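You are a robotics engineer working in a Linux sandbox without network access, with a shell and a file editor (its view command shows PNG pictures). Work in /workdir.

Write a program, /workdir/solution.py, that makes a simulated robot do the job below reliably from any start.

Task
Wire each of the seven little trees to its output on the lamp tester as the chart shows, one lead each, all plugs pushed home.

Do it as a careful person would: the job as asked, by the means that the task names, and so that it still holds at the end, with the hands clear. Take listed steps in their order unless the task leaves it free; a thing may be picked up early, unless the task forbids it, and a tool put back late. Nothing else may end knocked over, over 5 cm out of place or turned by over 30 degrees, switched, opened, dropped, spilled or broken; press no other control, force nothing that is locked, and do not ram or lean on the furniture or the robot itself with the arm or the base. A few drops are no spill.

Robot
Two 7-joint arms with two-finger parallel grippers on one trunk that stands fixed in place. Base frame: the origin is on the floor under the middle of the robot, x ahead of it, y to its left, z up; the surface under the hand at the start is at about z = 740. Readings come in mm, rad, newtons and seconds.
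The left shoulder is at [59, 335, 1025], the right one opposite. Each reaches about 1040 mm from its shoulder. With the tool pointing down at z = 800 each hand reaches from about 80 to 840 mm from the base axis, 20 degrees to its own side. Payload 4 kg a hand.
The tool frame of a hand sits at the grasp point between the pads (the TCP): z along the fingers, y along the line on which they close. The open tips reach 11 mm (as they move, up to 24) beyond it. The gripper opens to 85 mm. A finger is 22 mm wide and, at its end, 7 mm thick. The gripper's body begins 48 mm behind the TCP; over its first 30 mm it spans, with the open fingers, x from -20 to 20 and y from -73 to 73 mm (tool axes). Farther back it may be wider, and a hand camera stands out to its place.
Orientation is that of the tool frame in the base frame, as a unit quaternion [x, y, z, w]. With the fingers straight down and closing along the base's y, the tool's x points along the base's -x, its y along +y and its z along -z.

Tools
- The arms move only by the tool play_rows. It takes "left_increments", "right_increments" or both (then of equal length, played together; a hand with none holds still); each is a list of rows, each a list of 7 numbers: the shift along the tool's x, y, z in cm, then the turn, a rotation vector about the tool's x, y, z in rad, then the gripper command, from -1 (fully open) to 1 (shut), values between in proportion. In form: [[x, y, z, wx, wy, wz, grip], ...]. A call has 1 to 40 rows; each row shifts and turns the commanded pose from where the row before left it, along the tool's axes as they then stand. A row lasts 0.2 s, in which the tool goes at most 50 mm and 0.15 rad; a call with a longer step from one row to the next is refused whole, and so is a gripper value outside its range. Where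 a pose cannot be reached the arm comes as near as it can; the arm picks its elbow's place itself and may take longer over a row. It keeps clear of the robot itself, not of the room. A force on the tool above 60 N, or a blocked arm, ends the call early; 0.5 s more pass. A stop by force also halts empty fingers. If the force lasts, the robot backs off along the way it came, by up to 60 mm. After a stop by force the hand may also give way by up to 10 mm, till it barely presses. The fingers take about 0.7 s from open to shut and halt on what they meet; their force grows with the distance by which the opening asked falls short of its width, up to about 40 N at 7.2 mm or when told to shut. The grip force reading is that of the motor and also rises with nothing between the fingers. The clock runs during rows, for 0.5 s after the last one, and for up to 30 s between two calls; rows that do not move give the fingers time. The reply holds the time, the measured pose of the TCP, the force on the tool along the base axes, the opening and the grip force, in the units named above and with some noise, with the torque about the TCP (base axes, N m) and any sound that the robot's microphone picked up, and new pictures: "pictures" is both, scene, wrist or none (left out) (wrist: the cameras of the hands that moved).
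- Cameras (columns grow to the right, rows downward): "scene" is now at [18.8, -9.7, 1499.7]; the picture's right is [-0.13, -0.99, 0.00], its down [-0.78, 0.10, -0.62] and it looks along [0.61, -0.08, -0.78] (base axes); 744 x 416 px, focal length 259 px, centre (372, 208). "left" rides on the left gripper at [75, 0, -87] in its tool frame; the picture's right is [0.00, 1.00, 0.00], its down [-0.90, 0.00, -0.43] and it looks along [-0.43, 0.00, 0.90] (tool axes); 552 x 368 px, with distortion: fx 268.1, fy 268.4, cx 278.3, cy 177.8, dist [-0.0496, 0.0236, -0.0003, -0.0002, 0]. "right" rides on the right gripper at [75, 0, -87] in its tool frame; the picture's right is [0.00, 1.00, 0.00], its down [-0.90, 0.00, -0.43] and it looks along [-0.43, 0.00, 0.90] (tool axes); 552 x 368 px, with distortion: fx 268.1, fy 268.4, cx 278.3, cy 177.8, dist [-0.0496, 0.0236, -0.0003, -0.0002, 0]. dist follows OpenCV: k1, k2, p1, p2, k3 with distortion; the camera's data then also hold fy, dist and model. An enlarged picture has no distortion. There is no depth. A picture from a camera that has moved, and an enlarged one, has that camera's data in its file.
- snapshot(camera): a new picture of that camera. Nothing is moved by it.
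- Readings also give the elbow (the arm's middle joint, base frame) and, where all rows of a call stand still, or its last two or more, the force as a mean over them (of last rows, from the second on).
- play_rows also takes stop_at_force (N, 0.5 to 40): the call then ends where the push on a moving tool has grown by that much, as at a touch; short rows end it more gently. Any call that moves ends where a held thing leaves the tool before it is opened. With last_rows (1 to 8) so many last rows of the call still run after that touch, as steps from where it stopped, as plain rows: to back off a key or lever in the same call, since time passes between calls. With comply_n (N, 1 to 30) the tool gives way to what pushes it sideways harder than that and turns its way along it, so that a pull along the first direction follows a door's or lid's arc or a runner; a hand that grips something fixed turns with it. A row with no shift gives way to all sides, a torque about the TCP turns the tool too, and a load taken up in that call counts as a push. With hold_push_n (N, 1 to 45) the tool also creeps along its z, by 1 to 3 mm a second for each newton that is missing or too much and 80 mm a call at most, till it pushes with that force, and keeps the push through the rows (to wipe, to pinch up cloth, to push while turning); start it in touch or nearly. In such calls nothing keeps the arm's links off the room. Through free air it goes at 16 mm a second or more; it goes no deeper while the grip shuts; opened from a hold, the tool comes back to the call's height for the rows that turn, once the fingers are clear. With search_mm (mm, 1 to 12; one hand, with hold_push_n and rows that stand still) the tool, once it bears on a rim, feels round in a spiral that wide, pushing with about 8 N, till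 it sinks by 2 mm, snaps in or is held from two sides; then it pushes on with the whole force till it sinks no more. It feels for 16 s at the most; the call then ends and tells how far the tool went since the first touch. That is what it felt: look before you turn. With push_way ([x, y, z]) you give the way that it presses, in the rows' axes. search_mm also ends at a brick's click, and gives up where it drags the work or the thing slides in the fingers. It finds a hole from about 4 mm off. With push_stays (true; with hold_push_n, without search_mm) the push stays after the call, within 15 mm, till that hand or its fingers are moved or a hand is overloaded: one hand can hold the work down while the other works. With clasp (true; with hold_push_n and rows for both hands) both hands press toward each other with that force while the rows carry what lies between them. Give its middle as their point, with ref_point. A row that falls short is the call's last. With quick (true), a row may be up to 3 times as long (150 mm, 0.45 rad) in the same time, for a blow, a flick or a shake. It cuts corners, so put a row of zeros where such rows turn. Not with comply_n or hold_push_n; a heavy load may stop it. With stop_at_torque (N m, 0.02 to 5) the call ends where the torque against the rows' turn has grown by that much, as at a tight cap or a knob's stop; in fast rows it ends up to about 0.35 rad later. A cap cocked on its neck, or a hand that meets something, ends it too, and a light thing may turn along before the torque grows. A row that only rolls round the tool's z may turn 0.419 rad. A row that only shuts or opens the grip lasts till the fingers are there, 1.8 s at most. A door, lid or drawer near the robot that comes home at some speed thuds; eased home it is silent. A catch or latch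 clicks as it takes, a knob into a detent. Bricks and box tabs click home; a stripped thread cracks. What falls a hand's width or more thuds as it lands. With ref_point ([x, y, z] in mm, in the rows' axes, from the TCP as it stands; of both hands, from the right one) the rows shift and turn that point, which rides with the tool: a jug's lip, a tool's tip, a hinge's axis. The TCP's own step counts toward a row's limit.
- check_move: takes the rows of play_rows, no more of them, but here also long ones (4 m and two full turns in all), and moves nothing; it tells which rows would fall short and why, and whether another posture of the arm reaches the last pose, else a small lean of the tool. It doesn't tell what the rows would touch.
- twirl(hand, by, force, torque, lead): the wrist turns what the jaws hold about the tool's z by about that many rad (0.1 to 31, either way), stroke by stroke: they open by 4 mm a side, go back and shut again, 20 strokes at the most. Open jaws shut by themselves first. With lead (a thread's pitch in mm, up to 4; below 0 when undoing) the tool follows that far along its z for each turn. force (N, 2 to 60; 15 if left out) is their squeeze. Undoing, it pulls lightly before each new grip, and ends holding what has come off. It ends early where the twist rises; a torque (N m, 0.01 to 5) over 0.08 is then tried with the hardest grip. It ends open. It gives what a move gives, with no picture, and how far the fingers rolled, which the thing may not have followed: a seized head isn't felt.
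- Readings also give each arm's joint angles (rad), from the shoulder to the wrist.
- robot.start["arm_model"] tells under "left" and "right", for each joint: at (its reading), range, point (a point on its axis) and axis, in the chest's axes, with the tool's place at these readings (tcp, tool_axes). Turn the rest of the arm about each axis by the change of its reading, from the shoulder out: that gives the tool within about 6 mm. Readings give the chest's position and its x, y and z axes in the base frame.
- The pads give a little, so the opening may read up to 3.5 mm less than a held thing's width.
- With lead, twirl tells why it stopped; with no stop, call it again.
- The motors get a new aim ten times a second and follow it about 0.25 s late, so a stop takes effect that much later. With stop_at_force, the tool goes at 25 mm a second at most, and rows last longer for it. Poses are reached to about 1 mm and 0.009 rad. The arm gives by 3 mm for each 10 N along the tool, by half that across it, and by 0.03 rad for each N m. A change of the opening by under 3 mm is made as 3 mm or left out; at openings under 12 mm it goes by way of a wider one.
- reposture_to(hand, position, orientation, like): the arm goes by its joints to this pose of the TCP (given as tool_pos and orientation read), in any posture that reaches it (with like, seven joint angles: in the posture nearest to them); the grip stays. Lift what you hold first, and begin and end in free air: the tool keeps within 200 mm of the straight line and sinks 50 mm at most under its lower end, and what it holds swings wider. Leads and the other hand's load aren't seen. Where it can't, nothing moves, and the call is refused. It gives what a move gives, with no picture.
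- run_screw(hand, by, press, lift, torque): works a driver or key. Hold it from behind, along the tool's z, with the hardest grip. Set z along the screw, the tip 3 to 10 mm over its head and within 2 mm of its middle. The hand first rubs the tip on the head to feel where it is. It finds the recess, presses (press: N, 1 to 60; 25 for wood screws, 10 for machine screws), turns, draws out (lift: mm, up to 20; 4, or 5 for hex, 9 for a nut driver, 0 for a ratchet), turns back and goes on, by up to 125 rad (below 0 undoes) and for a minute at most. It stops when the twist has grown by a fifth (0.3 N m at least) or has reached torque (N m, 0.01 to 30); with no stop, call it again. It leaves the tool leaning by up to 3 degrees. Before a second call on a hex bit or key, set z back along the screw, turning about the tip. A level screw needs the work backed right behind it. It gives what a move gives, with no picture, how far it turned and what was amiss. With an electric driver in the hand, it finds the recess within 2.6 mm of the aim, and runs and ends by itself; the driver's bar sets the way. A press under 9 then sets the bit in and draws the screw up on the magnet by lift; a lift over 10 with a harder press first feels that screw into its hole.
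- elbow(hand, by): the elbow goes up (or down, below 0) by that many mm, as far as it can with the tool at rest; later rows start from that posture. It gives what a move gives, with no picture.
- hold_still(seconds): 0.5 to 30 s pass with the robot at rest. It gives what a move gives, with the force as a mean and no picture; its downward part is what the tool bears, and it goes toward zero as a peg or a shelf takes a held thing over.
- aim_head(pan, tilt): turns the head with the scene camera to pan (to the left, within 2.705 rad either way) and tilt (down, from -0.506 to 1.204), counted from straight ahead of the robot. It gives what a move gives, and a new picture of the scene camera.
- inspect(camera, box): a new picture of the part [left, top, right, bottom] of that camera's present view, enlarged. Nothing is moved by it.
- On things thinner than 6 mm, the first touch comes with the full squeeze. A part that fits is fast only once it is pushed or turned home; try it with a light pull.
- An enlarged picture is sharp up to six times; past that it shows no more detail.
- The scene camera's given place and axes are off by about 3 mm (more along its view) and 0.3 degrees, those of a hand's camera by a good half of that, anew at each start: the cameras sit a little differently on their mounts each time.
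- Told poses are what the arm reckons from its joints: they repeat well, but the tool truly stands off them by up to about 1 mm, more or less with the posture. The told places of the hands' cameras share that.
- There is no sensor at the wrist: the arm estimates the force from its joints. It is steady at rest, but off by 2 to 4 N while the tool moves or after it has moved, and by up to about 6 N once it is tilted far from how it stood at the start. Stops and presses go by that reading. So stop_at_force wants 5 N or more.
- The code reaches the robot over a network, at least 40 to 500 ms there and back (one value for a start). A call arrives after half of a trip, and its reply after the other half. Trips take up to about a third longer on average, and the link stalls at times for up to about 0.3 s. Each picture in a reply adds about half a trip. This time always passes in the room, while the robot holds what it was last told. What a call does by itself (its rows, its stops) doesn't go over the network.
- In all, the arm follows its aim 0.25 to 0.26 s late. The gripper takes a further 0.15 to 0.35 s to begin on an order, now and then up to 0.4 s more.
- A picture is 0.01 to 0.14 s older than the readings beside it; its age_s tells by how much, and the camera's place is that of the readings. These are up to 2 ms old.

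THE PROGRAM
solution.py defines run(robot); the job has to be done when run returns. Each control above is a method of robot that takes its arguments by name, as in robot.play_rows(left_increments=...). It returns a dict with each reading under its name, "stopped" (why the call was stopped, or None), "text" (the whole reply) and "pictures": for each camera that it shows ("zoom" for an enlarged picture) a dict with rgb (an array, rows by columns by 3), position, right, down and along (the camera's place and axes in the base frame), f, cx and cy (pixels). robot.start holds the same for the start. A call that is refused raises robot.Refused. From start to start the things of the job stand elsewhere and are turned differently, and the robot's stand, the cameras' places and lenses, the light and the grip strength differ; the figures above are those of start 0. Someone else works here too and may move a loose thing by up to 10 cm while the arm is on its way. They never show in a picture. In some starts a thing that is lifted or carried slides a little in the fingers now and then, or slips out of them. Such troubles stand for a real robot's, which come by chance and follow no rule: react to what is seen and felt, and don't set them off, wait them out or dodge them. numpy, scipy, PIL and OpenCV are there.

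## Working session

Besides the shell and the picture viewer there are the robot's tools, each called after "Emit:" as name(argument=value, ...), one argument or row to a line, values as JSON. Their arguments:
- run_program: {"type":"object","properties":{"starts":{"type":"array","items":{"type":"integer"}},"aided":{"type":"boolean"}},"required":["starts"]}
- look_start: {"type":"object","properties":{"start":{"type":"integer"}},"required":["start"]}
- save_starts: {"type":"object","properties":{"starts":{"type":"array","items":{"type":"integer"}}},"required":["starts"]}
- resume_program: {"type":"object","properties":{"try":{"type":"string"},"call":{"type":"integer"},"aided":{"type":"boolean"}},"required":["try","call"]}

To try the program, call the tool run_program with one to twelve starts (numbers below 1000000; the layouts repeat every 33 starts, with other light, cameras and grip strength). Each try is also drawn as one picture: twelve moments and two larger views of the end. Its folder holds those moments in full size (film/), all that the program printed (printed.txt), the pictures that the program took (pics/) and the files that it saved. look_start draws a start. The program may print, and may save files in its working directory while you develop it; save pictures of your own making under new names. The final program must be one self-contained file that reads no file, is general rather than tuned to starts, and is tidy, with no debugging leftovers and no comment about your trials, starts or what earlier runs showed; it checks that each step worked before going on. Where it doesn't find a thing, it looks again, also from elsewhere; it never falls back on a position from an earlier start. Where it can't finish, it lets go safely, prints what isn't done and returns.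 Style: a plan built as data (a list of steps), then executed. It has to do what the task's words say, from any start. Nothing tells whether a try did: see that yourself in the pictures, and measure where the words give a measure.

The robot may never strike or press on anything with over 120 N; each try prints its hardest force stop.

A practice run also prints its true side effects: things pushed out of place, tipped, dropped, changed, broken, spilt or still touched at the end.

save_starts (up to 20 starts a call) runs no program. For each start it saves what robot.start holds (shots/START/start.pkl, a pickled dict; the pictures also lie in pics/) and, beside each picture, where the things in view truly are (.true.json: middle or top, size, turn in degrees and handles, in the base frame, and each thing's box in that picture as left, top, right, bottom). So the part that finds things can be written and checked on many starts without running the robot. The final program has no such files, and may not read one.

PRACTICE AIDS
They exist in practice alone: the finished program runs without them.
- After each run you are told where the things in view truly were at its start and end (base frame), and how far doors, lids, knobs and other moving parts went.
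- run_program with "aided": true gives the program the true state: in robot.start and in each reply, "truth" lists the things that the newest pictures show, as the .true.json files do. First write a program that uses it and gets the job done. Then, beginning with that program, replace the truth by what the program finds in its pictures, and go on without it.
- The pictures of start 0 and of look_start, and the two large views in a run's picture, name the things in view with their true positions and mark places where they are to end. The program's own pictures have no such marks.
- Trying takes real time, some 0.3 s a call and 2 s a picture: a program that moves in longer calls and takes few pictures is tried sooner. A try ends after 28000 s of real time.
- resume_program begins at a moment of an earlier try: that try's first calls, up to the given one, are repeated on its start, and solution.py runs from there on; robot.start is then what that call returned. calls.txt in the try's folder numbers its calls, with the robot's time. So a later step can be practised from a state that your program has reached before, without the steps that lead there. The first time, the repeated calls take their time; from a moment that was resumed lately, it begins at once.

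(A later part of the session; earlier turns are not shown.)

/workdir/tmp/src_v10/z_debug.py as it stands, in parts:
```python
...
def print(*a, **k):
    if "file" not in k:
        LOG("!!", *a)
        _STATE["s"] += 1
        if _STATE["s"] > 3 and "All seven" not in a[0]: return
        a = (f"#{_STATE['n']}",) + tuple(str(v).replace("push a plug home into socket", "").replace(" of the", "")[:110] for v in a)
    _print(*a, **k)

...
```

View /workdir/tmp/m.png

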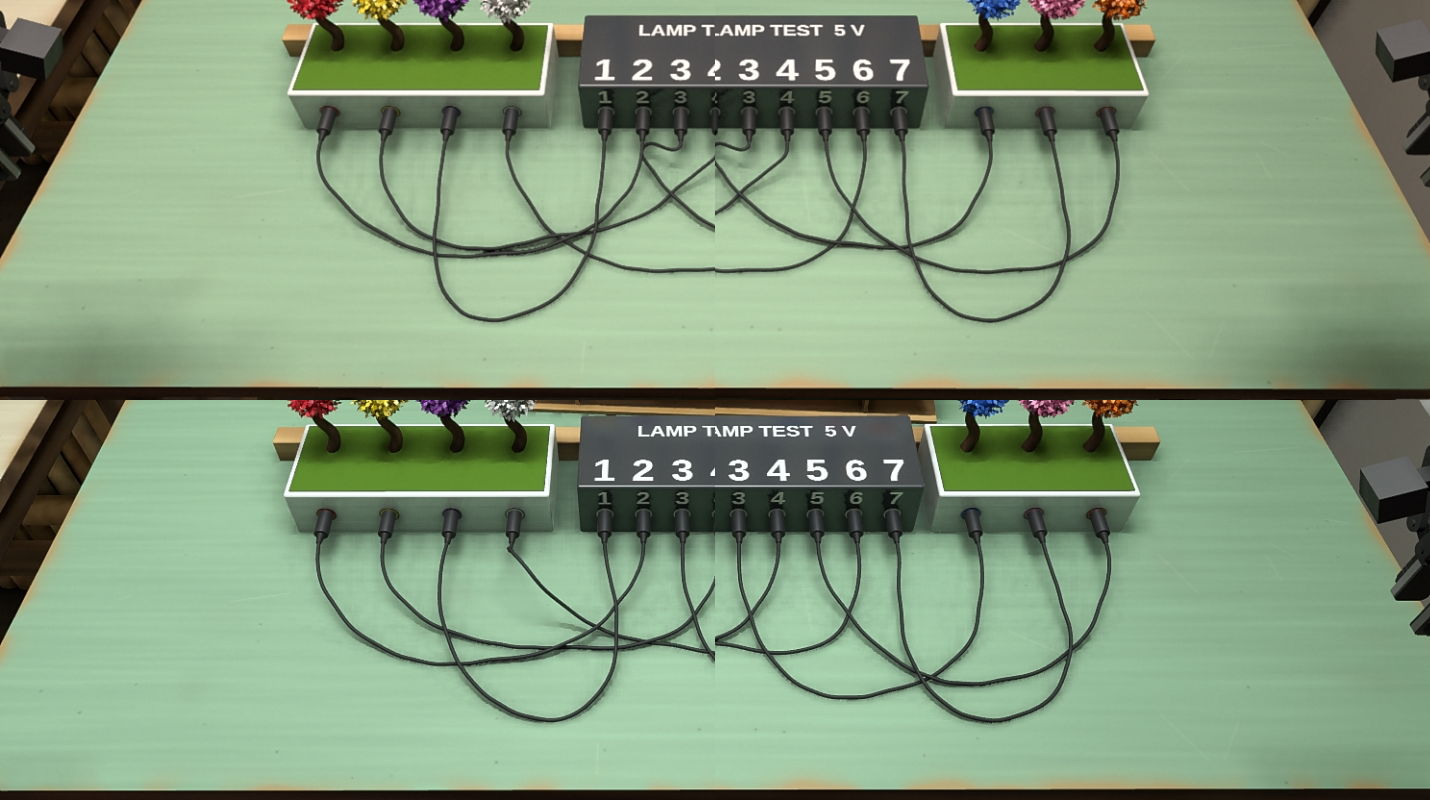

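```bash
cd /workdir; cat src/b_boxes.py src/c_leads.py
```

```text
# ---------------------------------------------------------------- boxes and their sockets

@dataclass(eq=False)
class Box:
    """The tester or a trough. Its place is the middle of its row of sockets."""
    name: str
    count: int
    pitch: float
    width: float
    top: float
    has_trees: bool
    depth: float = 100.0
    place: np.ndarray = None
    yaw: float = 0.0
    looks: np.ndarray = None
    steady: bool = False  # it stands against the rail
    filled: set = field(default_factory=set)
    snapped: set = field(default_factory=set)

    def offsets(self):
        return self.pitch * ((self.count - 1) / 2 - np.arange(self.count))

    def socket(self, index):
        return self.place + self.offsets()[index] * leftward(self.yaw)

    def corners(self):
        return np.array([at_height(self.place + a * ahead(self.yaw) + b * leftward(self.yaw), z)
                         for a, b, z in grid([0, self.depth], [-self.width / 2, self.width / 2],
                                             [TABLE, self.top])])

    def holds(self, points, margin):
        """Which points lie in the box or among its trees, or within margin of them."""
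        inward, across = np.moveaxis(local(points, self.place, self.yaw), -1, 0)
        top = np.where(self.has_trees & (inward > 35 - margin), TREE_TOP, self.top)
        return ((inward > -margin) & (inward < self.depth + margin)
                & (abs(across) < self.width / 2 + margin) & (points[..., 2] < top + margin))


@dataclass(frozen=True)
class Socket:
    box: Box
    index: int

    @property
    def place(self):
        return self.box.socket(self.index)

    @property
    def filled(self):
        return self.index in self.box.filled

    @property
    def snapped(self):
        return self.index in self.box.snapped

    def mark(self, snapped):
        """Note that a plug sits in this socket, and whether it has snapped home."""
        self.box.filled.add(self.index)
        if snapped:
            self.box.snapped.add(self.index)
        else:
            self.box.snapped.discard(self.index)

    def __str__(self):
        return f"socket {self.index + 1} of the {self.box.name}"


def new_boxes():
    return [Box("tester", 7, 38.0, 276.0, TABLE + 70, False),
            Box("long trough", 4, 62.0, 258.0, TROUGH_TOP, True),
            Box("short trough", 3, 62.0, 196.0, TROUGH_TOP, True)]


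def ring_map(view):
    """How much each point of an upright view looks like the middle of a socket's ring."""
    step = view.step
    image = blur(np.log(view.rgb + 12), 0.5 / step)
    gx, gy = (cv2.Sobel(image, cv2.CV_32F, *d) / (8 * step) for d in ((1, 0), (0, 1)))
    total = np.zeros(image.shape[:2], np.float32)
    turns = np.linspace(0, np.pi, 8, endpoint=False)
    for turn in turns:
        c, s = float(np.cos(turn)), float(np.sin(turn))
        radial = np.linalg.norm(c * gx + s * gy, axis=2)
        tangent = np.linalg.norm(c * gy - s * gx, axis=2)
        edge = blur((radial - tangent) / (radial + tangent + 0.06), 0.6 / step)
        for radius, weight in ((RING_RADIUS, 0.7), (2.3, 0.3)):
            for side in (-radius / step, radius / step):
                shift = np.float32([[1, 0, -side * c], [0, 1, -side * s]])
                total += weight * cv2.warpAffine(edge, shift, total.shape[::-1])
    return total / (2 * len(turns))


def ring_scores(view, rings, points):
    """The ring map at points of the sockets' height, seen through the upright view."""
    normal = np.cross(view.down, view.right)
    rays = points - view.eye
    through = view.eye + rays * ((view.origin - view.eye) @ normal / (rays @ normal))[..., None]
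    return view.sample(rings, through)


def top_view(cams, box, place, yaw, margin):
    """The front strip of a box's top, as it would look at this place."""
    half = box.width / 2 + 6 + margin
    return View.level(cams, at_height(place, box.top), yaw, (-8 - margin, 42 + margin), (-half, half))


def find_boxes(cams, middle):
    """The three boxes near middle, known by their rows of empty rings; None if one is missing."""
    view = View.upright(cams, at_height(middle, SOCKET_Z), 0.0, 170, LEADS_HALF_WIDTH, 0.7)
    rings = ring_map(view)
    spots = slide_to_height(view.place(*peaks(rings, 15, 0.22)), view.eye, SOCKET_Z)
    boxes = new_boxes()
    for box in boxes:
        if not len(spots):
            return None
        yaws = span(-0.55, 0.55, 0.005)
        lefts = np.array([leftward(yaw) for yaw in yaws])
        middles = spots[:, None, None] - box.offsets()[:, None, None] * lefts
        sockets = middles[..., None, :] + box.offsets()[:, None] * lefts[:, None]
        scores = ring_scores(view, rings, sockets)
        fit = scores.mean(-1) + 0.3 * scores.min(-1)
        best = np.unravel_index(fit.argmax(), fit.shape)
        if fit[best] < 0.3:
            return None
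        near = sockets[best][:, None] + grid(span(-2.5, 2.5, 0.25), span(-2.5, 2.5, 0.25), [0])
        found = near[np.arange(box.count), ring_scores(view, rings, near).argmax(1)]
        left = box.offsets() @ found
        box.place, box.yaw = found.mean(0), np.arctan2(-left[0], left[1])
        box.looks = top_view(cams, box, box.place, box.yaw, 0).rgb
        spots = spots[abs(local(spots, box.place, box.yaw)[:, 1]) > box.width / 2]
    return boxes


def follow_box(cams, box):
    """Find a box again by the look of its top. Returns False if it is not to be seen."""
    def best_match(place, yaws, margin):
        matches = []
        for yaw in yaws:
            view = top_view(cams, box, place, yaw, margin)
            _, score, _, (col, row) = cv2.minMaxLoc(
                cv2.matchTemplate(view.rgb, box.looks, cv2.TM_CCOEFF_NORMED))
            matches.append((score, place + (row - margin) * view.down + (col - margin) * view.right, yaw))
        return max(matches, key=lambda match: match[0])

    score, place, yaw = best_match(box.place, box.yaw + span(-0.01, 0.01, 0.005), 4)
    if score < 0.93:
        score, place, yaw = best_match(box.place, box.yaw + span(-0.48, 0.48, 0.04), 125)
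        score, place, yaw = best_match(place, yaw + span(-0.03, 0.03, 0.005), 6)
    if score < 0.6:
        return False
    box.steady &= np.linalg.norm(place - box.place) < 6 and abs(yaw - box.yaw) < 0.03
    box.place, box.yaw = place, yaw
    return True


def looks_empty(cams, socket):
    """Whether the whole ring of a socket is to be seen."""
    view = View.upright(cams, socket.place, socket.box.yaw, 20, 20, 0.7)
    return ring_map(view)[23:35, 23:35].max() > 0.37


def ring_colour(cams, socket):
    """The colour of a tree's ring, against the white of its trough."""
    view = View.upright(cams, socket.place, socket.box.yaw, 14, 14, 0.5)
    radius = np.hypot(*(np.indices(view.seen.shape) - 28)) / 2
    return (np.median(view.rgb[(radius > 3.5) & (radius < 6.5)], 0)
            / np.median(view.rgb[(radius > 11) & (radius < 14)], 0))


# ---------------------------------------------------------------- the chart

GLYPHS = {
    1: "..### ##### ..### ..### ..### ..### ..###",
    2: ".###. ##.## ##.## ..##. .##.. ##... #####",
    3: ".###. ##.## ...## ..##. ...## ##.## .###.",
    4: "..##. .###. .###. ##.#. ##.#. ##### ...#.",
    5: "##### ##... ####. ##.## ...## ##.## .###.",
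    6: ".###. ##.## ##... ##### ##.## ##.## .###.",
    7: "##### ...## ...## ..##. .##.. .##.. .##..",
}


def blobs_on_paper(rgb, mask):
    """The blobs of a mask that have white paper all round: (middle, points, colour against it)."""
    count, labels, stats, middles = cv2.connectedComponentsWithStats(mask.astype(np.uint8))
    bright = np.percentile(rgb.min(2), 95)
    found = []
    for k in range(1, count):
        if stats[k, cv2.CC_STAT_AREA] < 100:
            continue
        blob = (labels == k).astype(np.uint8)
        rim = cv2.dilate(blob, np.ones((11, 11))) > cv2.dilate(blob, np.ones((5, 5)))
        paper = np.percentile(rgb[rim], 40, axis=0)
        if paper.min() > 0.65 * bright and paper.min() > 0.75 * paper.max():
            found.append((middles[k], np.argwhere(blob)[:, ::-1], np.median(rgb[blob > 0], 0) / paper))
    return found


def even_row(blobs, count):
    """The heaviest row of so many evenly spaced blobs, from left to right; None if there is none."""
    middles = np.array([blob[0] for blob in blobs]).reshape(-1, 2)
    rows = []
    for first, last in combinations(middles[np.argsort(middles[:, 0])], 2):
        misses = np.linalg.norm(np.linspace(first, last, count)[:, None] - middles, axis=2)
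        if misses.min(1).max() < 0.25 * (last[0] - first[0]) / (count - 1):
            rows.append([blobs[k] for k in misses.argmin(1)])
    return max(rows, key=lambda row: min(len(blob[1]) for blob in row), default=None)


def read_chart(cam):
    """The chart's columns as (colour of the tree, number of its output); None if unclear."""
    rgb = blur(np.asarray(cam["rgb"], np.float32) + 1, 0.6)
    value = rgb.max(2)
    dark = value < 0.55 * cv2.morphologyEx(value, cv2.MORPH_CLOSE, np.ones((25, 25)))
    digits = even_row([blob for blob in blobs_on_paper(rgb, dark) if np.ptp(blob[2]) < 0.12], len(GLYPHS))
    if digits is None:
        return None
    middles = np.array([blob[0] for blob in digits])
    row = (middles[-1] - middles[0]) / (len(digits) - 1)
    pitch = np.linalg.norm(row)

    tinted = cv2.morphologyEx((rgb.min(2) < 0.72 * value).astype(np.uint8), cv2.MORPH_OPEN,
                              np.ones((int(pitch / 4),) * 2))
    discs = {}
    for middle, points, colour in blobs_on_paper(rgb, tinted):
        k = int(np.argmin(abs((middles - middle) @ row)))
        if 0.2 < len(points) / pitch ** 2 < 0.7 and 1.5 < (middles[k] - middle)[1] / pitch < 4:
            discs[k] = middle, colour
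    if len(discs) < len(digits) - 1:
        return None
    rises = np.polyfit(list(discs), [middles[k] - discs[k][0] for k in discs], 1)

    glyphs = np.array([[c == "#" for c in text if c != " "] for text in GLYPHS.values()], float)
    likeness = []
    for k, (_, points, _) in enumerate(digits):
        upright = np.linalg.solve(np.array([row, rises[0] * k + rises[1]]).T, points.T)
        shape = np.histogram2d(upright[1], upright[0], bins=(7, 5))[0].ravel()
        likeness.append([np.corrcoef(shape, glyph)[0, 1] for glyph in glyphs])
    columns, numbers = linear_sum_assignment(-np.array(likeness))
    if np.array(likeness)[columns, numbers].min() < 0.45:
        return None
    return [(discs[k][1] if k in discs else np.ones(3), list(GLYPHS)[n]) for k, n in zip(columns, numbers)]


# ---------------------------------------------------------------- plugs and cords

@dataclass(eq=False)
class Plug:
    """An end of a lead, loose on the table or in a socket."""
    place: np.ndarray
    yaw: float
    socket: Socket = None
    doubtful: bool = False
    partner: "Plug" = None
    cord: np.ndarray = None
    sureness: float = 0.0

    @property
    def begun(self):
        """Whether an end of this plug's lead is in a socket."""
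        return bool(self.socket or self.partner and self.partner.socket)

    @property
    def overhangs(self):
        """Whether the cord of this seated plug runs out to the table's edge."""
        return bool(self.socket) and self.place[0] - self.cord[-1, 0] > 215

    def point(self, along, across=0.0):
        return (self.place + np.multiply.outer(along, ahead(self.yaw))
                + np.multiply.outer(across, leftward(self.yaw)))

    def lies_as(self, other, distance):
        if self.socket:
            return self.socket == other.socket
        return np.linalg.norm(self.place - other.place) < distance and abs(wrap(self.yaw - other.yaw)) < 0.6


class TableView(View):
    """The table from above, with maps of where it is hidden by cords and by plugs."""

    def mapped(self, boxes):
        behind = np.zeros(self.seen.shape, np.uint8)
        for box in boxes:
            outline = self.pixel(slide_to_height(box.corners(), self.eye, self.origin[2]))[::-1].T
            cv2.fillConvexPoly(behind, cv2.convexHull(np.int32(outline.round())), 1)
        red, green, blue = np.moveaxis(blur(self.rgb + 1, 0.6 / self.step), -1, 0)
        tint = green - (red + blue) / 2
        clear = self.seen & (behind == 0)
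        lit = clear & (green >= np.percentile(green[clear], 50))
        bare_tint, bare_green = (self.background(image) for image in (tint, green))
        bare_tint = np.maximum(bare_tint, 1)
        self.light = green / bare_green
        on_table = blur(np.float32(clear & (bare_tint > 0.2 * np.median(tint[lit]))), 1 / self.step)
        self.on_table = on_table > 0.5
        self.cords = np.clip(1 - tint / bare_tint, 0, 1) * self.on_table
        self.grey = np.clip(1 - tint / green / np.median((tint / green)[lit]), 0, 1) * self.seen
        return self

    def background(self, image):
        size = int(27 / self.step) | 1
        filled = cv2.morphologyEx(blur(image, 1.5 / self.step), cv2.MORPH_CLOSE, np.ones((size, size)))
        return blur(filled, 2 / self.step)

    def outline(self, image, places, yaws, along, across):
        """The mean of a map over points of a plug's outline, for plugs at many places and yaws."""
        axis = np.stack([np.cos(yaws), np.sin(yaws), 0 * yaws], -1)
        side = np.cross(axis, places - self.eye)
        side /= np.linalg.norm(side, axis=-1, keepdims=True)
        a, b = grid(along, across).T[..., None]
        points = places[:, None] + a * axis[:, None] + b * side[:, None]
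        return self.sample(image, slide_to_height(points, self.eye, self.origin[2])).mean(-1)

    def body_fit(self, places, yaws):
        inside = self.outline(self.grey, places, yaws, span(-11, 11, 4.4), [-4.5, -1.5, 1.5, 4.5])
        beside = self.outline(self.grey, places, yaws, span(-11, 11, 4.4), [-7.5, 7.5])
        beyond = self.outline(self.grey, places, yaws, [-18, -15, 15, 18], [-5.5, 5.5])
        ends = self.outline(self.grey, places, yaws, [-22, -19, -16, 16, 19, 22], [0])
        return inside - 0.4 * beside - 0.4 * beyond + 0.3 * ends

    def pin_fit(self, places, yaws):
        """How much the end ahead looks like a pin: bright, thin and without a cord."""
        return (self.outline(self.light, places, yaws, span(17, 23, 2), [-1, 0, 1])
                - self.outline(self.grey, places, yaws, span(15, 19, 2), [-2, 2])
                - self.outline(self.cords, places, yaws, span(31, 43, 3), [-2, 0, 2]))

    def plugs(self):
        """The plugs in the view. One whose pin is not plain is doubtful, and may be listed both ways round."""
        solid = blur(self.grey * self.cords * (self.light < 0.8), 4.5 / self.step)
        found = []
        for place in self.place(*peaks(solid, int(9 / self.step) | 1, 0.33)):
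            yaw = 0.0
            for shift, turn in ((4.0, np.pi / 2), (1.5, 0.2), (0.6, 0.06)):
                tries = grid(*[np.linspace(-shift, shift, 5)] * 2, [0], np.linspace(-turn, turn, 13 if turn > 1 else 7))
                fits = self.body_fit(place + tries[:, :3], yaw + tries[:, 3])
                place, yaw = place + tries[fits.argmax(), :3], yaw + tries[fits.argmax(), 3]
            found.append((fits.max(), place, yaw))
        found.sort(key=lambda item: -item[0])
        plugs = []
        for fit, place, yaw in found:
            apart = [abs(local(place, other.place, other.yaw)) / [20, 11] for other in plugs]
            if fit > np.clip(0.72 * found[0][0], 0.5, 0.68) and all(gap.max() > 1 for gap in apart):
                ways = wrap(np.array([yaw, yaw + np.pi]))
                pins = self.pin_fit(np.array([place, place]), ways)
                plugs += [Plug(place, way, doubtful=pin < -0.35 or np.ptp(pins) < 0.5)
                          for way, pin in zip(ways, pins) if pin > pins.max() - 0.5]
        return plugs


def seated_plug(socket):
    return Plug(socket.place - BODY_END * ahead(socket.box.yaw), socket.box.yaw, socket)


def follow_cords(view, plugs):
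    """For each two plugs, the cost and course of the likeliest cord between them.

    The course from a plug to None is the first part of its cord, wherever that may end.
    """
    stride, turns = CORD_STRIDE, np.array([0, -0.06, 0.06, -0.14, 0.14, -0.27, 0.27, -0.45, 0.45, -0.7, 0.7])
    astray = np.where(view.on_table, 3 * (1 - blur(view.cords, 0.8 / view.step) / 0.85).clip(0, 1) ** 2, 1.2)
    tails = np.array([slide_to_height(plug.point(CONE_END), view.eye, view.origin[2]) for plug in plugs])
    tails = tails[:, 0] + 1j * tails[:, 1]
    yaws = np.array([plug.yaw for plug in plugs])
    seated = np.array([plug.socket is not None for plug in plugs], int)

    source, side = grid(np.arange(len(plugs)), np.arange(-4, 5)).T
    place = tails[source] + 1j * side * np.exp(1j * yaws[source])
    heading, cost = yaws[source] + np.pi, 0.05 * side ** 2
    history = [(place, source)]
    best = np.full((len(plugs), len(plugs)), np.inf)
    ends = {}
    for n in range(1, int((CORD_LENGTH + 90) / stride)):
        before = np.repeat(np.arange(len(place)), len(turns))
        turn = np.tile(turns, len(place))
        source, heading = source[before], heading[before] + turn
        move = stride * np.exp(1j * heading)
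        place = place[before] + move
        cost = cost[before] + 9 * turn ** 2
        for point in (place, place - move / 2):
            cost += view.sample(astray, np.stack([point.real, point.imag], -1), outside=1.2) / 2
        least = np.full(len(plugs), np.inf)
        np.minimum.at(least, source, cost)
        keep = np.flatnonzero(cost < least[source] + 9)
        keep = keep[np.argsort(cost[keep])]
        cell = np.int64([source[keep], place[keep].real / 3, place[keep].imag / 2.5, heading[keep] / 0.2]).T
        keep = keep[np.unique(cell @ [1 << 48, 1 << 32, 1 << 16, 1], return_index=True)[1]]
        keep = keep[np.argsort(cost[keep] - least[source[keep]])[:250 * len(plugs)]]
        source, place, heading, cost = source[keep], place[keep], heading[keep], cost[keep]
        history.append((place, before[keep]))

        for k in np.flatnonzero((cost == least[source]) & (n * stride < LONE_CORD)):
            on_cord = view.sample(astray, np.array([[place[k].real, place[k].imag]]), outside=1.2) < 0.5
            if on_cord and n - ends.get((source[k], None), [0])[0] <= 6:
                ends[source[k], None] = n, k
        gap = (tails - place[:, None]) * np.exp(-1j * yaws)
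        for k, target in np.argwhere((abs(gap.real) <= stride) & (abs(gap.imag) < 7)):
            raised = seated[source[k]] + seated[target]
            excess = n * stride + gap[k, target].real - (CORD_LENGTH + 15 * raised)
            total = (cost[k] + 0.1 * gap[k, target].imag ** 2 + 9 * wrap(heading[k] - yaws[target]) ** 2
                     + 0.5 * (excess / (6 + 5 * raised)) ** 2)
            if total < best[source[k], target]:
                best[source[k], target], ends[source[k], target] = total, (n, k)

    courses = {}
    for pair, (n, k) in ends.items():
        course = []
        for place, before in history[n::-1]:
            course.append([place[k].real, place[k].imag])
            k = before[k]
        courses[pair] = slide_to_height(np.insert(course[::-1], 2, view.origin[2], 1), view.eye, CORD_Z)
    return best, courses


def cheapest_pairing(costs, alone):
    """The cheapest way to pair the ends, given what each costs if left alone: (cost, pairs)."""
    @lru_cache(maxsize=None)
    def solve(rest):
        if not rest:
            return 0.0, ()
        options = [(solve(rest[1:])[0] + alone[rest[0]], solve(rest[1:])[1])]
        for k, other in enumerate(rest[1:], 1):
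            if costs[rest[0], other] < alone[rest[0]] + alone[other]:
                cost, pairs = solve(rest[1:k] + rest[k + 1:])
                options.append((cost + costs[rest[0], other], pairs + ((rest[0], other),)))
        return min(options)

    return solve(tuple(range(len(costs))))


def pair_plugs(view, plugs, wired, earlier):
    """Give each plug its partner, its cord and how sure that is.

    Wired are the sockets that belong together; pairs among the earlier plugs count where they still lie.
    Returns the plugs without those lone ones that are doubtful or have no cord.
    """
    if not plugs:
        return []
    one_way, courses = follow_cords(view, plugs)
    costs = np.minimum(one_way, one_way.T)
    np.fill_diagonal(costs, np.inf)
    former = [next((old for old in earlier if old.sureness > 10 and plug.lies_as(old, 18)), None) for plug in plugs]
    for i, j in combinations(range(len(plugs)), 2):
        if former[i] and former[j] and former[i].partner is former[j]:
            costs[i, j] = costs[j, i] = min(costs[i, j], 40) - 12
    index = {plug.socket: k for k, plug in enumerate(plugs) if plug.socket}
    for i, j in combinations(index.values(), 2):
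        costs[i, j] = costs[j, i] = np.inf
    for i, j in ((index[a], index[b]) for a, b in wired if a in index and b in index):
        costs[[i, j]] = costs[:, [i, j]] = np.inf
        costs[i, j] = costs[j, i] = 0
    for k, plug in enumerate(plugs):
        plug.cord = courses.get((k, None), plug.point([CONE_END]))
    alone = [6.0 if plug.doubtful else 12.0 if plug.overhangs else 26.0 for plug in plugs]
    total, pairs = cheapest_pairing(costs, alone)
    for i, j in pairs:
        without = costs.copy()
        without[i, j] = without[j, i] = np.inf
        sureness = cheapest_pairing(without, alone)[0] - total
        if one_way[j, i] < one_way[i, j]:
            i, j = j, i
        course = courses.get((i, j))
        for plug, partner, order in ((plugs[i], plugs[j], 1), (plugs[j], plugs[i], -1)):
            plug.partner, plug.sureness = partner, sureness
            if one_way[i, j] < 60:
                plug.cord = course[::order]
    return [plug for plug in plugs if plug.socket or plug.partner or len(plug.cord) > 6 and not plug.doubtful]
```

```bash
cd /workdir; python - <<'X'
import ast,collections,re
s=open('solution.py').read(); t=ast.parse(s)
names=collections.Counter(re.findall(r'[A-Za-z_]\w*',s))
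for n in ast.walk(t):
    if isinstance(n,(ast.FunctionDef,ast.ClassDef)) and names[n.name]<2: print('unused def',n.name)
    if isinstance(n,ast.Name) and isinstance(n.ctx,ast.Store) and names[n.id]<2: print('unused var',n.id,n.lineno)
    if isinstance(n,ast.alias) and names[(n.asname or n.name)]<2: print('unused import',n.name)
for f in ast.walk(t):
    if isinstance(f,ast.FunctionDef):
        st={n.id for n in ast.walk(f) if isinstance(n,ast.Name) and isinstance(n.ctx,ast.Store)}|{a.arg for a in f.args.args}
        ld={n.id for n in ast.walk(f) if isinstance(n,ast.Name) and isinstance(n.ctx,ast.Load)}
        u=st-ld-{'_','self','cls'}
        if u: print(f.name,u)
X
grep -n '#' solution.py | grep -v '# ----' | cut -c1-170
```

```text
19:# The things of the job. Places along a plug count from the middle of its body.
32:# The hands. Heights are those of the grasp point between the pads.
42:SAG = 0.08  # how far the tool sinks for each newton of a level push
182:    steady: bool = False  # it stands against the rail
339:    1: "..### ##### ..### ..### ..### ..### ..###",
340:    2: ".###. ##.## ##.## ..##. .##.. ##... #####",
341:    3: ".###. ##.## ...## ..##. ...## ##.## .###.",
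342:    4: "..##. .###. .###. ##.#. ##.#. ##### ...#.",
343:    5: "##### ##... ####. ##.## ...## ##.## .###.",
344:    6: ".###. ##.## ##... ##### ##.## ##.## .###.",
345:    7: "##### ...## ...## ..##. .##.. .##.. .##..",
399:    glyphs = np.array([[c == "#" for c in text if c != " "] for text in GLYPHS.values()], float)
638:# Points on the outside of a hand that stands open for a plug, and of its camera, in the tool frame.
690:        self.depth = GRASP_Z - PLUG_Z  # how far beyond the grasp point the held plug's axis lies
1114:        awkward = (grasp.cost + 100 * (not grasp.fit_to_plug_in)) / (2 if turn else 1)  # the table clears in time
1175:    apart = others[distances(others, cord_points(cord)) > 3]  # the rest may be traces of this same cord
```

Emit:
run_program(
  starts=[66,67,101,102,103,105,75,111,113,114,115,116],
)

```text
start 66: the program ran to its end; ended at 916 s after 354 calls; force stops 0; side effects: none; picture: runs/048_start66/film.png
truly, at the start (base frame, mm): test lead middle [465.0, 16.0, 743.0]; lead plug middle [457.0, 260.0, 747.0], turned -179.0 degrees; lead plug middle [475.0, -227.0, 747.0], turned 3.0 degrees; test lead middle [510.0, -167.0, 742.0]; lead plug middle [493.0, 77.0, 747.0], turned -176.0 degrees; lead plug middle [528.0, -410.0, 747.0], turned 5.0 degrees; test lead middle [525.0, -11.0, 743.0]; lead plug middle [512.0, 233.0, 747.0], turned 3.0 degrees; lead plug middle [535.0, -254.0, 747.0], turned -177.0 degrees; test lead middle [584.0, -106.0, 743.0]; lead plug middle [574.0, 138.0, 747.0], turned 2.0 degrees; lead plug middle [588.0, -350.0, 747.0], turned -179.0 degrees; test lead middle [566.0, 5.0, 742.0]; lead plug middle [561.0, 249.0, 747.0], turned -178.0 degrees; lead plug middle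 [552.0, -238.0, 747.0], turned -9.0 degrees; test lead middle [625.0, -162.0, 743.0]
truly, at the end (base frame, mm): test lead middle [561.0, -271.0, 752.0]; lead plug middle [687.0, -341.0, 770.0], turned 89.0 degrees; lead plug middle [687.0, -192.0, 770.0], turned 92.0 degrees; test lead middle [570.0, -159.0, 751.0]; lead plug middle [687.0, -279.0, 770.0], turned 88.0 degrees; lead plug middle [687.0, -40.0, 770.0], turned -95.0 degrees; test lead middle [586.0, -34.0, 750.0]; lead plug middle [687.0, -154.0, 770.0], turned -90.0 degrees; lead plug middle [687.0, 124.0, 770.0], turned -91.0 degrees; test lead middle [578.0, -257.0, 752.0]; lead plug middle [687.0, -403.0, 770.0], turned 88.0 degrees; lead plug middle [687.0, -116.0, 770.0], turned 91.0 degrees; test lead middle [591.0, 77.0, 751.0]; lead plug middle [687.0, -78.0, 770.0], turned -87.0 degrees; lead plug middle [687.0, 248.0, 770.0], turned 93.0 degrees; test lead middle [563.0, 110.0, 751.0]
All seven trees are wired.

start 67: the program ran to its end; ended at 882 s after 357 calls; force stops 0; side effects: none; picture: runs/048_start67/film.png
truly, at the start (base frame, mm): test lead middle [414.0, 51.0, 743.0]; lead plug middle [414.0, 295.0, 747.0], turned 180.0 degrees; lead plug middle [415.0, -193.0, 747.0], turned 1.0 degrees; test lead middle [470.0, -10.0, 742.0]; lead plug middle [450.0, 233.0, 747.0], turned -176.0 degrees; lead plug middle [492.0, -253.0, 747.0], turned 5.0 degrees; test lead middle [469.0, 125.0, 743.0]; lead plug middle [446.0, 367.0, 747.0], turned 6.0 degrees; lead plug middle [491.0, -119.0, 747.0], turned -175.0 degrees; test lead middle [515.0, -75.0, 743.0]; lead plug middle [523.0, 169.0, 747.0], turned -2.0 degrees; lead plug middle [504.0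, -319.0, 747.0], turned 177.0 degrees; test lead middle [542.0, 108.0, 742.0]; lead plug middle [544.0, 352.0, 747.0], turned 179.0 degrees; lead plug middle [542.0, -136.0, 747.0], turned 0.0 degrees; test lead middle [568.0, -91.0, 743.0]
truly, at the end (base frame, mm): test lead middle [511.0, -217.0, 751.0]; lead plug middle [637.0, -292.0, 770.0], turned 89.0 degrees; lead plug middle [637.0, -142.0, 770.0], turned 91.0 degrees; test lead middle [520.0, -114.0, 751.0]; lead plug middle [637.0, -230.0, 770.0], turned 87.0 degrees; lead plug middle [637.0, 10.0, 770.0], turned 92.0 degrees; test lead middle [520.0, 191.0, 752.0]; lead plug middle [637.0, 86.0, 770.0], turned -88.0 degrees; lead plug middle [637.0, 237.0, 770.0], turned 92.0 degrees; test lead middle [529.0, 35.0, 749.0]; lead plug middle [637.0, -104.0, 770.0], turned -89.0 degrees; lead plug middle [637.0, 175.0, 770.0], turned -100.0 degrees; test lead middle [541.0, 134.0, 750.0]; lead plug middle [637.0, -28.0, 770.0], turned 86.0 degrees; lead plug middle [637.0, 299.0, 770.0], turned 91.0 degrees; test lead middle [529.0, -212.0, 751.0]
All seven trees are wired.

start 101: the program ran to its end; ended at 1040 s after 375 calls; force stops 0; side effects: none; picture: runs/048_start101/film.png
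truly, at the start (base frame, mm): test lead middle [434.0, 160.0, 743.0]; lead plug middle [472.0, 400.0, 747.0], turned 168.0 degrees; lead plug middle [381.0, -77.0, 747.0], turned -10.0 degrees; test lead middle [406.0, -155.0, 743.0]; lead plug middle [402.0, 89.0, 747.0], turned -171.0 degrees; lead plug middle [410.0, -399.0, 747.0], turned 1.0 degrees; test lead middle [471.0, -66.0, 744.0]; lead plug middle [538.0, 166.0, 747.0], turned -9.0 degrees; lead plug middle [429.0, -302.0, 747.0], turned -178.0 degrees; test lead middle [467.0, -149.0, 744.0]; lead plug middle [461.0, 94.0, 747.0], turned -1.0 degrees; lead plug middle [487.0, -392.0, 747.0], turned -175.0 degrees; test lead middle [516.0, 93.0, 744.0]; lead plug middle [515.0, 337.0, 747.0], turned 178.0 degrees; lead plug middle [509.0, -151.0, 747.0], turned -4.0 degrees; test lead middle [463.0, -41.0, 743.0]
truly, at the end (base frame, mm): test lead middle [488.0, 82.0, 751.0]; lead plug middle [587.0, -78.0, 770.0], turned 85.0 degrees; lead plug middle [587.0, 243.0, 770.0], turned 91.0 degrees; test lead middle [461.0, -270.0, 752.0]; lead plug middle [587.0, -347.0, 770.0], turned 87.0 degrees; lead plug middle [587.0, -192.0, 770.0], turned 91.0 degrees; test lead middle [462.0, 104.0, 754.0]; lead plug middle [587.0, 36.0, 770.0], turned -90.0 degrees; lead plug middle [587.0, 181.0, 770.0], turned -90.0 degrees; test lead middle [480.0, -263.0, 754.0]; lead plug middle [587.0, -409.0, 770.0], turned -92.0 degrees; lead plug middle [587.0, -116.0, 770.0], turned -89.0 degrees; test lead middle [483.0, 149.0, 752.0]; lead plug middle [587.0, -2.0, 770.0], turned 90.0 degrees; lead plug middle [587.0, 305.0, 770.0], turned 91.0 degrees; test lead middle [472.0, -169.0, 751.0]
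All seven trees are wired.

start 102: the program ran to its end; ended at 1047 s after 386 calls; force stops 0; side effects: none; picture: runs/048_start102/film.png
truly, at the start (base frame, mm): test lead middle [423.0, 131.0, 743.0]; lead plug middle [415.0, 375.0, 747.0], turned -178.0 degrees; lead plug middle [434.0, -113.0, 747.0], turned 3.0 degrees; test lead middle [468.0, -165.0, 743.0]; lead plug middle [465.0, 77.0, 747.0], turned 176.0 degrees; lead plug middle [487.0, -408.0, 747.0], turned 2.0 degrees; test lead middle [440.0, 57.0, 743.0]; lead plug middle [458.0, 300.0, 747.0], turned -4.0 degrees; lead plug middle [418.0, -186.0, 747.0], turned 175.0 degrees; test lead middle [483.0, -84.0, 744.0]; lead plug middle [546.0, 152.0, 747.0], turned 166.0 degrees; lead plug middle [438.0, -322.0, 747.0], turned -1.0 degrees; test lead middle [510.0, 40.0, 742.0]; lead plug middle [531.0, 283.0, 747.0], turned 174.0 degrees; lead plug middle [488.0, -203.0, 747.0], turned -5.0 degrees; test lead middle [569.0, -60.0, 743.0]
truly, at the end (base frame, mm): test lead middle [511.0, 157.0, 754.0]; lead plug middle [637.0, 86.0, 770.0], turned 91.0 degrees; lead plug middle [637.0, 228.0, 770.0], turned -86.0 degrees; test lead middle [528.0, -209.0, 752.0]; lead plug middle [637.0, -353.0, 770.0], turned 89.0 degrees; lead plug middle [637.0, -66.0, 770.0], turned 91.0 degrees; test lead middle [529.0, 19.0, 750.0]; lead plug middle [637.0, -104.0, 770.0], turned -89.0 degrees; lead plug middle [637.0, 166.0, 770.0], turned -92.0 degrees; test lead middle [512.0, -218.0, 752.0]; lead plug middle [637.0, -291.0, 770.0], turned 83.0 degrees; lead plug middle [637.0, -142.0, 770.0], turned 92.0 degrees; test lead middle [537.0, 127.0, 751.0]; lead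 plug middle [637.0, -28.0, 770.0], turned 86.0 degrees; lead plug middle [637.0, 290.0, 770.0], turned 92.0 degrees; test lead middle [521.0, -110.0, 751.0]
All seven trees are wired.

start 103: the program ran to its end; ended at 922 s after 370 calls; force stops 0; side effects: none; picture: runs/048_start103/film.png
truly, at the start (base frame, mm): test lead middle [323.0, -1.0, 743.0]; lead plug middle [324.0, 242.0, 747.0], turned -180.0 degrees; lead plug middle [300.0, -242.0, 747.0], turned -15.0 degrees; test lead middle [342.0, -148.0, 742.0]; lead plug middle [355.0, 95.0, 747.0], turned 176.0 degrees; lead plug middle [330.0, -392.0, 747.0], turned -2.0 degrees; test lead middle [381.0, 78.0, 743.0]; lead plug middle [373.0, 322.0, 747.0], turned 2.0 degrees; lead plug middle [386.0, -166.0, 747.0], turned -179.0 degrees; test lead middle [415.0, -145.0, 743.0]; lead plug middle [422.0, 99.0, 747.0], turned -1.0 degrees; lead plug middle [406.0, -388.0, 747.0], turned 178.0 degrees; test lead middle [440.0, 98.0, 742.0]; lead plug middle [439.0, 342.0, 747.0], turned -180.0 degrees; lead plug middle [444.0, -146.0, 747.0], turned 1.0 degrees; test lead middle [460.0, -66.0, 743.0]
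truly, at the end (base frame, mm): test lead middle [413.0, 168.0, 751.0]; lead plug middle [537.0, 86.0, 770.0], turned 90.0 degrees; lead plug middle [537.0, 250.0, 770.0], turned 92.0 degrees; test lead middle [412.0, -226.0, 751.0]; lead plug middle [537.0, -302.0, 770.0], turned 87.0 degrees; lead plug middle [537.0, -142.0, 770.0], turned 91.0 degrees; test lead middle [432.0, 37.0, 749.0]; lead plug middle [537.0, -104.0, 770.0], turned -86.0 degrees; lead plug middle [537.0, 188.0, 770.0], turned -105.0 degrees; test lead middle [423.0, -117.0, 750.0]; lead plug middle [537.0, -240.0, 770.0], turned -88.0 degrees; lead plug middle [537.0, 10.0, 770.0], turned -90.0 degrees; test lead middle [445.0, 135.0, 751.0]; lead plug middle [537.0, -28.0, 770.0], turned 89.0 degrees; lead plug middle [537.0, 312.0, 770.0], turned 91.0 degrees; test lead middle [433.0, -213.0, 752.0]
All seven trees are wired.

start 105: the program ran to its end; ended at 919 s after 368 calls; force stops 0; side effects: none; picture: runs/048_start105/film.png
truly, at the start (base frame, mm): test lead middle [367.0, 57.0, 743.0]; lead plug middle [355.0, 300.0, 747.0], turned -178.0 degrees; lead plug middle [380.0, -187.0, 747.0], turned 3.0 degrees; test lead middle [404.0, -32.0, 742.0]; lead plug middle [391.0, 212.0, 747.0], turned -177.0 degrees; lead plug middle [418.0, -275.0, 747.0], turned 4.0 degrees; test lead middle [427.0, 112.0, 743.0]; lead plug middle [413.0, 355.0, 747.0], turned 4.0 degrees; lead plug middle [438.0, -132.0, 747.0], turned -178.0 degrees; test lead middle [478.0, -44.0, 743.0]; lead plug middle [473.0, 199.0, 747.0], turned -1.0 degrees; lead plug middle [484.0, -286.0, 747.0], turned -174.0 degrees; test lead middle [488.0, 61.0, 743.0]; lead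 plug middle [483.0, 305.0, 747.0], turned 1.0 degrees; lead plug middle [490.0, -183.0, 747.0], turned -176.0 degrees; test lead middle [502.0, -109.0, 743.0]
truly, at the end (base frame, mm): test lead middle [462.0, -219.0, 751.0]; lead plug middle [587.0, -293.0, 770.0], turned 82.0 degrees; lead plug middle [587.0, -144.0, 770.0], turned 93.0 degrees; test lead middle [470.0, -113.0, 751.0]; lead plug middle [587.0, -231.0, 770.0], turned 88.0 degrees; lead plug middle [587.0, 8.0, 770.0], turned 91.0 degrees; test lead middle [464.0, 169.0, 751.0]; lead plug middle [587.0, 84.0, 770.0], turned -89.0 degrees; lead plug middle [587.0, 243.0, 770.0], turned 92.0 degrees; test lead middle [481.0, 36.0, 749.0]; lead plug middle [587.0, -106.0, 770.0], turned -88.0 degrees; lead plug middle [587.0, 181.0, 770.0], turned -92.0 degrees; test lead middle [493.0, 134.0, 751.0]; lead plug middle [587.0, -30.0, 770.0], turned 88.0 degrees; lead plug middle [587.0, 305.0, 770.0], turned 92.0 degrees; test lead middle [479.0, -213.0, 751.0]
All seven trees are wired.

start 75: the program ran to its end; ended at 968 s after 380 calls; force stops 0; side effects: none; picture: runs/048_start75/film.png
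truly, at the start (base frame, mm): test lead middle [432.0, 42.0, 743.0]; lead plug middle [440.0, 286.0, 747.0], turned 178.0 degrees; lead plug middle [427.0, -202.0, 747.0], turned -1.0 degrees; test lead middle [436.0, -148.0, 743.0]; lead plug middle [443.0, 96.0, 747.0], turned -179.0 degrees; lead plug middle [430.0, -392.0, 747.0], turned -1.0 degrees; test lead middle [551.0, -30.0, 743.0]; lead plug middle [559.0, 214.0, 747.0], turned -2.0 degrees; lead plug middle [541.0, -274.0, 747.0], turned 177.0 degrees; test lead middle [508.0, -113.0, 743.0]; lead plug middle [510.0, 131.0, 747.0], turned 0.0 degrees; lead plug middle [504.0, -357.0, 747.0], turned 179.0 degrees; test lead middle [535.0, 83.0, 742.0]; lead plug middle [540.0, 327.0, 747.0], turned 178.0 degrees; lead plug middle [532.0, -161.0, 747.0], turned 0.0 degrees; test lead middle [585.0, -179.0, 743.0]
truly, at the end (base frame, mm): test lead middle [513.0, 123.0, 751.0]; lead plug middle [637.0, 36.0, 770.0], turned 89.0 degrees; lead plug middle [637.0, 186.0, 770.0], turned 90.0 degrees; test lead middle [511.0, -266.0, 752.0]; lead plug middle [637.0, -343.0, 770.0], turned 90.0 degrees; lead plug middle [637.0, -192.0, 770.0], turned 91.0 degrees; test lead middle [521.0, -158.0, 751.0]; lead plug middle [637.0, -281.0, 770.0], turned 86.0 degrees; lead plug middle [637.0, -40.0, 770.0], turned -91.0 degrees; test lead middle [531.0, -13.0, 749.0]; lead plug middle [637.0, -154.0, 770.0], turned -89.0 degrees; lead plug middle [637.0, 124.0, 770.0], turned -92.0 degrees; test lead middle [540.0, 83.0, 752.0]; lead plug middle [637.0, -78.0, 770.0], turned -88.0 degrees; lead plug middle [637.0, 248.0, 770.0], turned 94.0 degrees; test lead middle [537.0, 151.0, 751.0]
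push a plug home into socket 2 of the tester: the fingers did not close on the plug alone
All seven trees are wired.

start 111: the program ran to its end; ended at 1020 s after 396 calls; force stops 0; side effects: none; picture: runs/048_start111/film.png
truly, at the start (base frame, mm): test lead middle [307.0, 73.0, 743.0]; lead plug middle [307.0, 317.0, 747.0], turned 180.0 degrees; lead plug middle [309.0, -171.0, 747.0], turned 1.0 degrees; test lead middle [386.0, -165.0, 743.0]; lead plug middle [353.0, 76.0, 747.0], turned -180.0 degrees; lead plug middle [418.0, -406.0, 747.0], turned 7.0 degrees; test lead middle [393.0, 22.0, 743.0]; lead plug middle [395.0, 266.0, 747.0], turned 0.0 degrees; lead plug middle [388.0, -222.0, 747.0], turned -174.0 degrees; test lead middle [370.0, -56.0, 743.0]; lead plug middle [364.0, 186.0, 747.0], turned 8.0 degrees; lead plug middle [381.0, -298.0, 747.0], turned -179.0 degrees; test lead middle [434.0, 128.0, 742.0]; lead plug middle [436.0, 372.0, 747.0], turned 179.0 degrees; lead plug middle [431.0, -116.0, 747.0], turned -1.0 degrees; test lead middle [423.0, -73.0, 743.0]
truly, at the end (base frame, mm): test lead middle [418.0, 140.0, 751.0]; lead plug middle [537.0, 68.0, 770.0], turned 91.0 degrees; lead plug middle [537.0, 227.0, 770.0], turned 92.0 degrees; test lead middle [410.0, -228.0, 751.0]; lead plug middle [537.0, -292.0, 770.0], turned 86.0 degrees; lead plug middle [537.0, -160.0, 770.0], turned 91.0 degrees; test lead middle [471.0, 98.0, 756.0]; lead plug middle [537.0, -46.0, 770.0], turned -87.0 degrees; lead plug middle [537.0, 289.0, 770.0], turned 92.0 degrees; test lead middle [420.0, -126.0, 750.0]; lead plug middle [537.0, -230.0, 770.0], turned -88.0 degrees; lead plug middle [537.0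, -8.0, 770.0], turned -91.0 degrees; test lead middle [437.0, 186.0, 752.0]; lead plug middle [537.0, 30.0, 770.0], turned 90.0 degrees; lead plug middle [537.0, 351.0, 770.0], turned 90.0 degrees; test lead middle [427.0, -220.0, 751.0]
push a plug home into socket 2 of the long trough: the cord is caught or has slipped
All seven trees are wired.

start 113: the program ran to its end; ended at 859 s after 353 calls; force stops 0; side effects: none; picture: runs/048_start113/film.png
truly, at the start (base frame, mm): test lead middle [409.0, 20.0, 743.0]; lead plug middle [405.0, 264.0, 747.0], turned -179.0 degrees; lead plug middle [415.0, -224.0, 747.0], turned 2.0 degrees; test lead middle [456.0, -143.0, 742.0]; lead plug middle [462.0, 101.0, 747.0], turned 178.0 degrees; lead plug middle [453.0, -387.0, 747.0], turned 0.0 degrees; test lead middle [484.0, 54.0, 743.0]; lead plug middle [473.0, 298.0, 747.0], turned 3.0 degrees; lead plug middle [494.0, -190.0, 747.0], turned -178.0 degrees; test lead middle [544.0, -42.0, 743.0]; lead plug middle [572.0, 200.0, 747.0], turned -5.0 degrees; lead plug middle [514.0, -284.0, 747.0], turned 172.0 degrees; test lead middle [542.0, 155.0, 743.0]; lead plug middle [526.0, 399.0, 747.0], turned -177.0 degrees; lead plug middle [560.0, -88.0, 747.0], turned -3.0 degrees; test lead middle [584.0, -157.0, 743.0]
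truly, at the end (base frame, mm): test lead middle [512.0, 168.0, 751.0]; lead plug middle [637.0, 86.0, 770.0], turned 90.0 degrees; lead plug middle [637.0, 236.0, 770.0], turned 92.0 degrees; test lead middle [511.0, -221.0, 752.0]; lead plug middle [637.0, -295.0, 770.0], turned 86.0 degrees; lead plug middle [637.0, -142.0, 770.0], turned 91.0 degrees; test lead middle [529.0, 35.0, 749.0]; lead plug middle [637.0, -104.0, 770.0], turned -89.0 degrees; lead plug middle [637.0, 174.0, 770.0], turned -95.0 degrees; test lead middle [522.0, -110.0, 751.0]; lead plug middle [637.0, -233.0, 770.0], turned -88.0 degrees; lead plug middle [637.0, 10.0, 770.0], turned -91.0 degrees; test lead middle [537.0, 202.0, 752.0]; lead plug middle [637.0, 48.0, 770.0], turned 89.0 degrees; lead plug middle [637.0, 360.0, 770.0], turned 91.0 degrees; test lead middle [530.0, -212.0, 751.0]
All seven trees are wired.

start 114: the program ran to its end; ended at 1047 s after 404 calls; force stops 0; side effects: none; picture: runs/048_start114/film.png
truly, at the start (base frame, mm): test lead middle [424.0, 148.0, 743.0]; lead plug middle [436.0, 392.0, 747.0], turned 177.0 degrees; lead plug middle [414.0, -96.0, 747.0], turned -2.0 degrees; test lead middle [433.0, -100.0, 742.0]; lead plug middle [443.0, 144.0, 747.0], turned 177.0 degrees; lead plug middle [425.0, -344.0, 747.0], turned -1.0 degrees; test lead middle [477.0, -11.0, 743.0]; lead plug middle [474.0, 233.0, 747.0], turned 1.0 degrees; lead plug middle [480.0, -255.0, 747.0], turned -179.0 degrees; test lead middle [551.0, 19.0, 743.0]; lead plug middle [561.0, 262.0, 747.0], turned -2.0 degrees; lead plug middle [539.0, -225.0, 747.0], turned 177.0 degrees; test lead middle [498.0, 58.0, 743.0]; lead plug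 middle [526.0, 300.0, 747.0], turned 174.0 degrees; lead plug middle [440.0, -177.0, 747.0], turned -25.0 degrees; test lead middle [578.0, -70.0, 743.0]
truly, at the end (base frame, mm): test lead middle [513.0, 153.0, 751.0]; lead plug middle [637.0, 77.0, 770.0], turned 89.0 degrees; lead plug middle [637.0, 236.0, 770.0], turned 91.0 degrees; test lead middle [511.0, -229.0, 754.0]; lead plug middle [637.0, -309.0, 770.0], turned 90.0 degrees; lead plug middle [637.0, -151.0, 770.0], turned 90.0 degrees; test lead middle [546.0, 127.0, 750.0]; lead plug middle [637.0, -37.0, 770.0], turned -89.0 degrees; lead plug middle [637.0, 298.0, 770.0], turned -93.0 degrees; test lead middle [522.0, -116.0, 751.0]; lead plug middle [637.0, -247.0, 770.0], turned 87.0 degrees; lead plug middle [637.0, 1.0, 770.0], turned 95.0 degrees; test lead middle [552.0, 1.0, 751.0]; lead plug middle [637.0, -113.0, 770.0], turned 89.0 degrees; lead plug middle [637.0, 174.0, 770.0], turned 92.0 degrees; test lead middle [531.0, -222.0, 751.0]
push a plug home into socket 4 of the long trough: the fingers did not close on one cord
All seven trees are wired.

start 115: the program ran to its end; ended at 982 s after 373 calls; force stops 0; side effects: none; picture: runs/048_start115/film.png
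truly, at the start (base frame, mm): test lead middle [405.0, 18.0, 743.0]; lead plug middle [400.0, 262.0, 747.0], turned -179.0 degrees; lead plug middle [412.0, -226.0, 747.0], turned 2.0 degrees; test lead middle [450.0, -174.0, 742.0]; lead plug middle [450.0, 70.0, 747.0], turned 180.0 degrees; lead plug middle [452.0, -418.0, 747.0], turned 1.0 degrees; test lead middle [475.0, 92.0, 743.0]; lead plug middle [465.0, 336.0, 747.0], turned 3.0 degrees; lead plug middle [484.0, -152.0, 747.0], turned -178.0 degrees; test lead middle [524.0, -99.0, 743.0]; lead plug middle [527.0, 145.0, 747.0], turned 0.0 degrees; lead plug middle [519.0, -343.0, 747.0], turned 178.0 degrees; test lead middle [542.0, 45.0, 742.0]; lead plug middle [551.0, 288.0, 747.0], turned 177.0 degrees; lead plug middle [534.0, -199.0, 747.0], turned -1.0 degrees; test lead middle [564.0, -183.0, 743.0]
truly, at the end (base frame, mm): test lead middle [512.0, -271.0, 752.0]; lead plug middle [637.0, -347.0, 770.0], turned 88.0 degrees; lead plug middle [637.0, -192.0, 770.0], turned 93.0 degrees; test lead middle [521.0, -165.0, 751.0]; lead plug middle [637.0, -285.0, 770.0], turned 73.0 degrees; lead plug middle [637.0, -40.0, 770.0], turned -92.0 degrees; test lead middle [539.0, 79.0, 750.0]; lead plug middle [637.0, -78.0, 770.0], turned -88.0 degrees; test lead middle [528.0, -27.0, 749.0]; lead plug middle [637.0, -154.0, 770.0], turned -89.0 degrees; test lead middle [530.0, -261.0, 752.0]; lead plug middle [637.0, -409.0, 770.0], turned 87.0 degrees; lead plug middle [637.0, -116.0, 770.0], turned 92.0 degrees; test lead middle [516.0, 93.0, 752.0]; lead plug middle [637.0, 36.0, 770.0], turned -90.0 degrees; lead plug middle [637.0, 179.0, 770.0], turned -92.0 degrees
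All seven trees are wired.

start 116: the program ran to its end; ended at 900 s after 354 calls; force stops 0; side effects: none; picture: runs/048_start116/film.png
truly, at the start (base frame, mm): test lead middle [476.0, 165.0, 743.0]; lead plug middle [500.0, 408.0, 747.0], turned 174.0 degrees; lead plug middle [454.0, -78.0, 747.0], turned -5.0 degrees; test lead middle [491.0, -20.0, 742.0]; lead plug middle [508.0, 223.0, 747.0], turned 176.0 degrees; lead plug middle [478.0, -261.0, 747.0], turned 7.0 degrees; test lead middle [498.0, 56.0, 744.0]; lead plug middle [502.0, 299.0, 747.0], turned 178.0 degrees; lead plug middle [548.0, -177.0, 747.0], turned 26.0 degrees; test lead middle [577.0, -146.0, 743.0]; lead plug middle [577.0, 98.0, 747.0], turned 0.0 degrees; lead plug middle [575.0, -389.0, 747.0], turned 179.0 degrees; test lead middle [606.0, 136.0, 742.0]; lead plug middle [616.0, 380.0, 747.0], turned 177.0 degrees; lead plug middle [598.0, -107.0, 747.0], turned -1.0 degrees; test lead middle [627.0, -45.0, 743.0]
truly, at the end (base frame, mm): test lead middle [562.0, 160.0, 752.0]; lead plug middle [687.0, 86.0, 770.0], turned 90.0 degrees; lead plug middle [687.0, 237.0, 770.0], turned 92.0 degrees; test lead middle [576.0, -203.0, 752.0]; lead plug middle [687.0, -345.0, 770.0], turned 89.0 degrees; lead plug middle [687.0, -66.0, 770.0], turned 91.0 degrees; test lead middle [572.0, -108.0, 754.0]; lead plug middle [687.0, -221.0, 770.0], turned 58.0 degrees; lead plug middle [687.0, 10.0, 770.0], turned -91.0 degrees; test lead middle [581.0, 35.0, 749.0]; lead plug middle [687.0, -104.0, 770.0], turned -89.0 degrees; test lead middle [585.0, 203.0, 752.0]; lead plug middle [687.0, 361.0, 770.0], turned 91.0 degrees; test lead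 middle [562.0, -223.0, 752.0]; lead plug middle [687.0, -283.0, 770.0], turned 89.0 degrees; lead plug middle [687.0, -142.0, 770.0], turned -92.0 degrees
All seven trees are wired.
```

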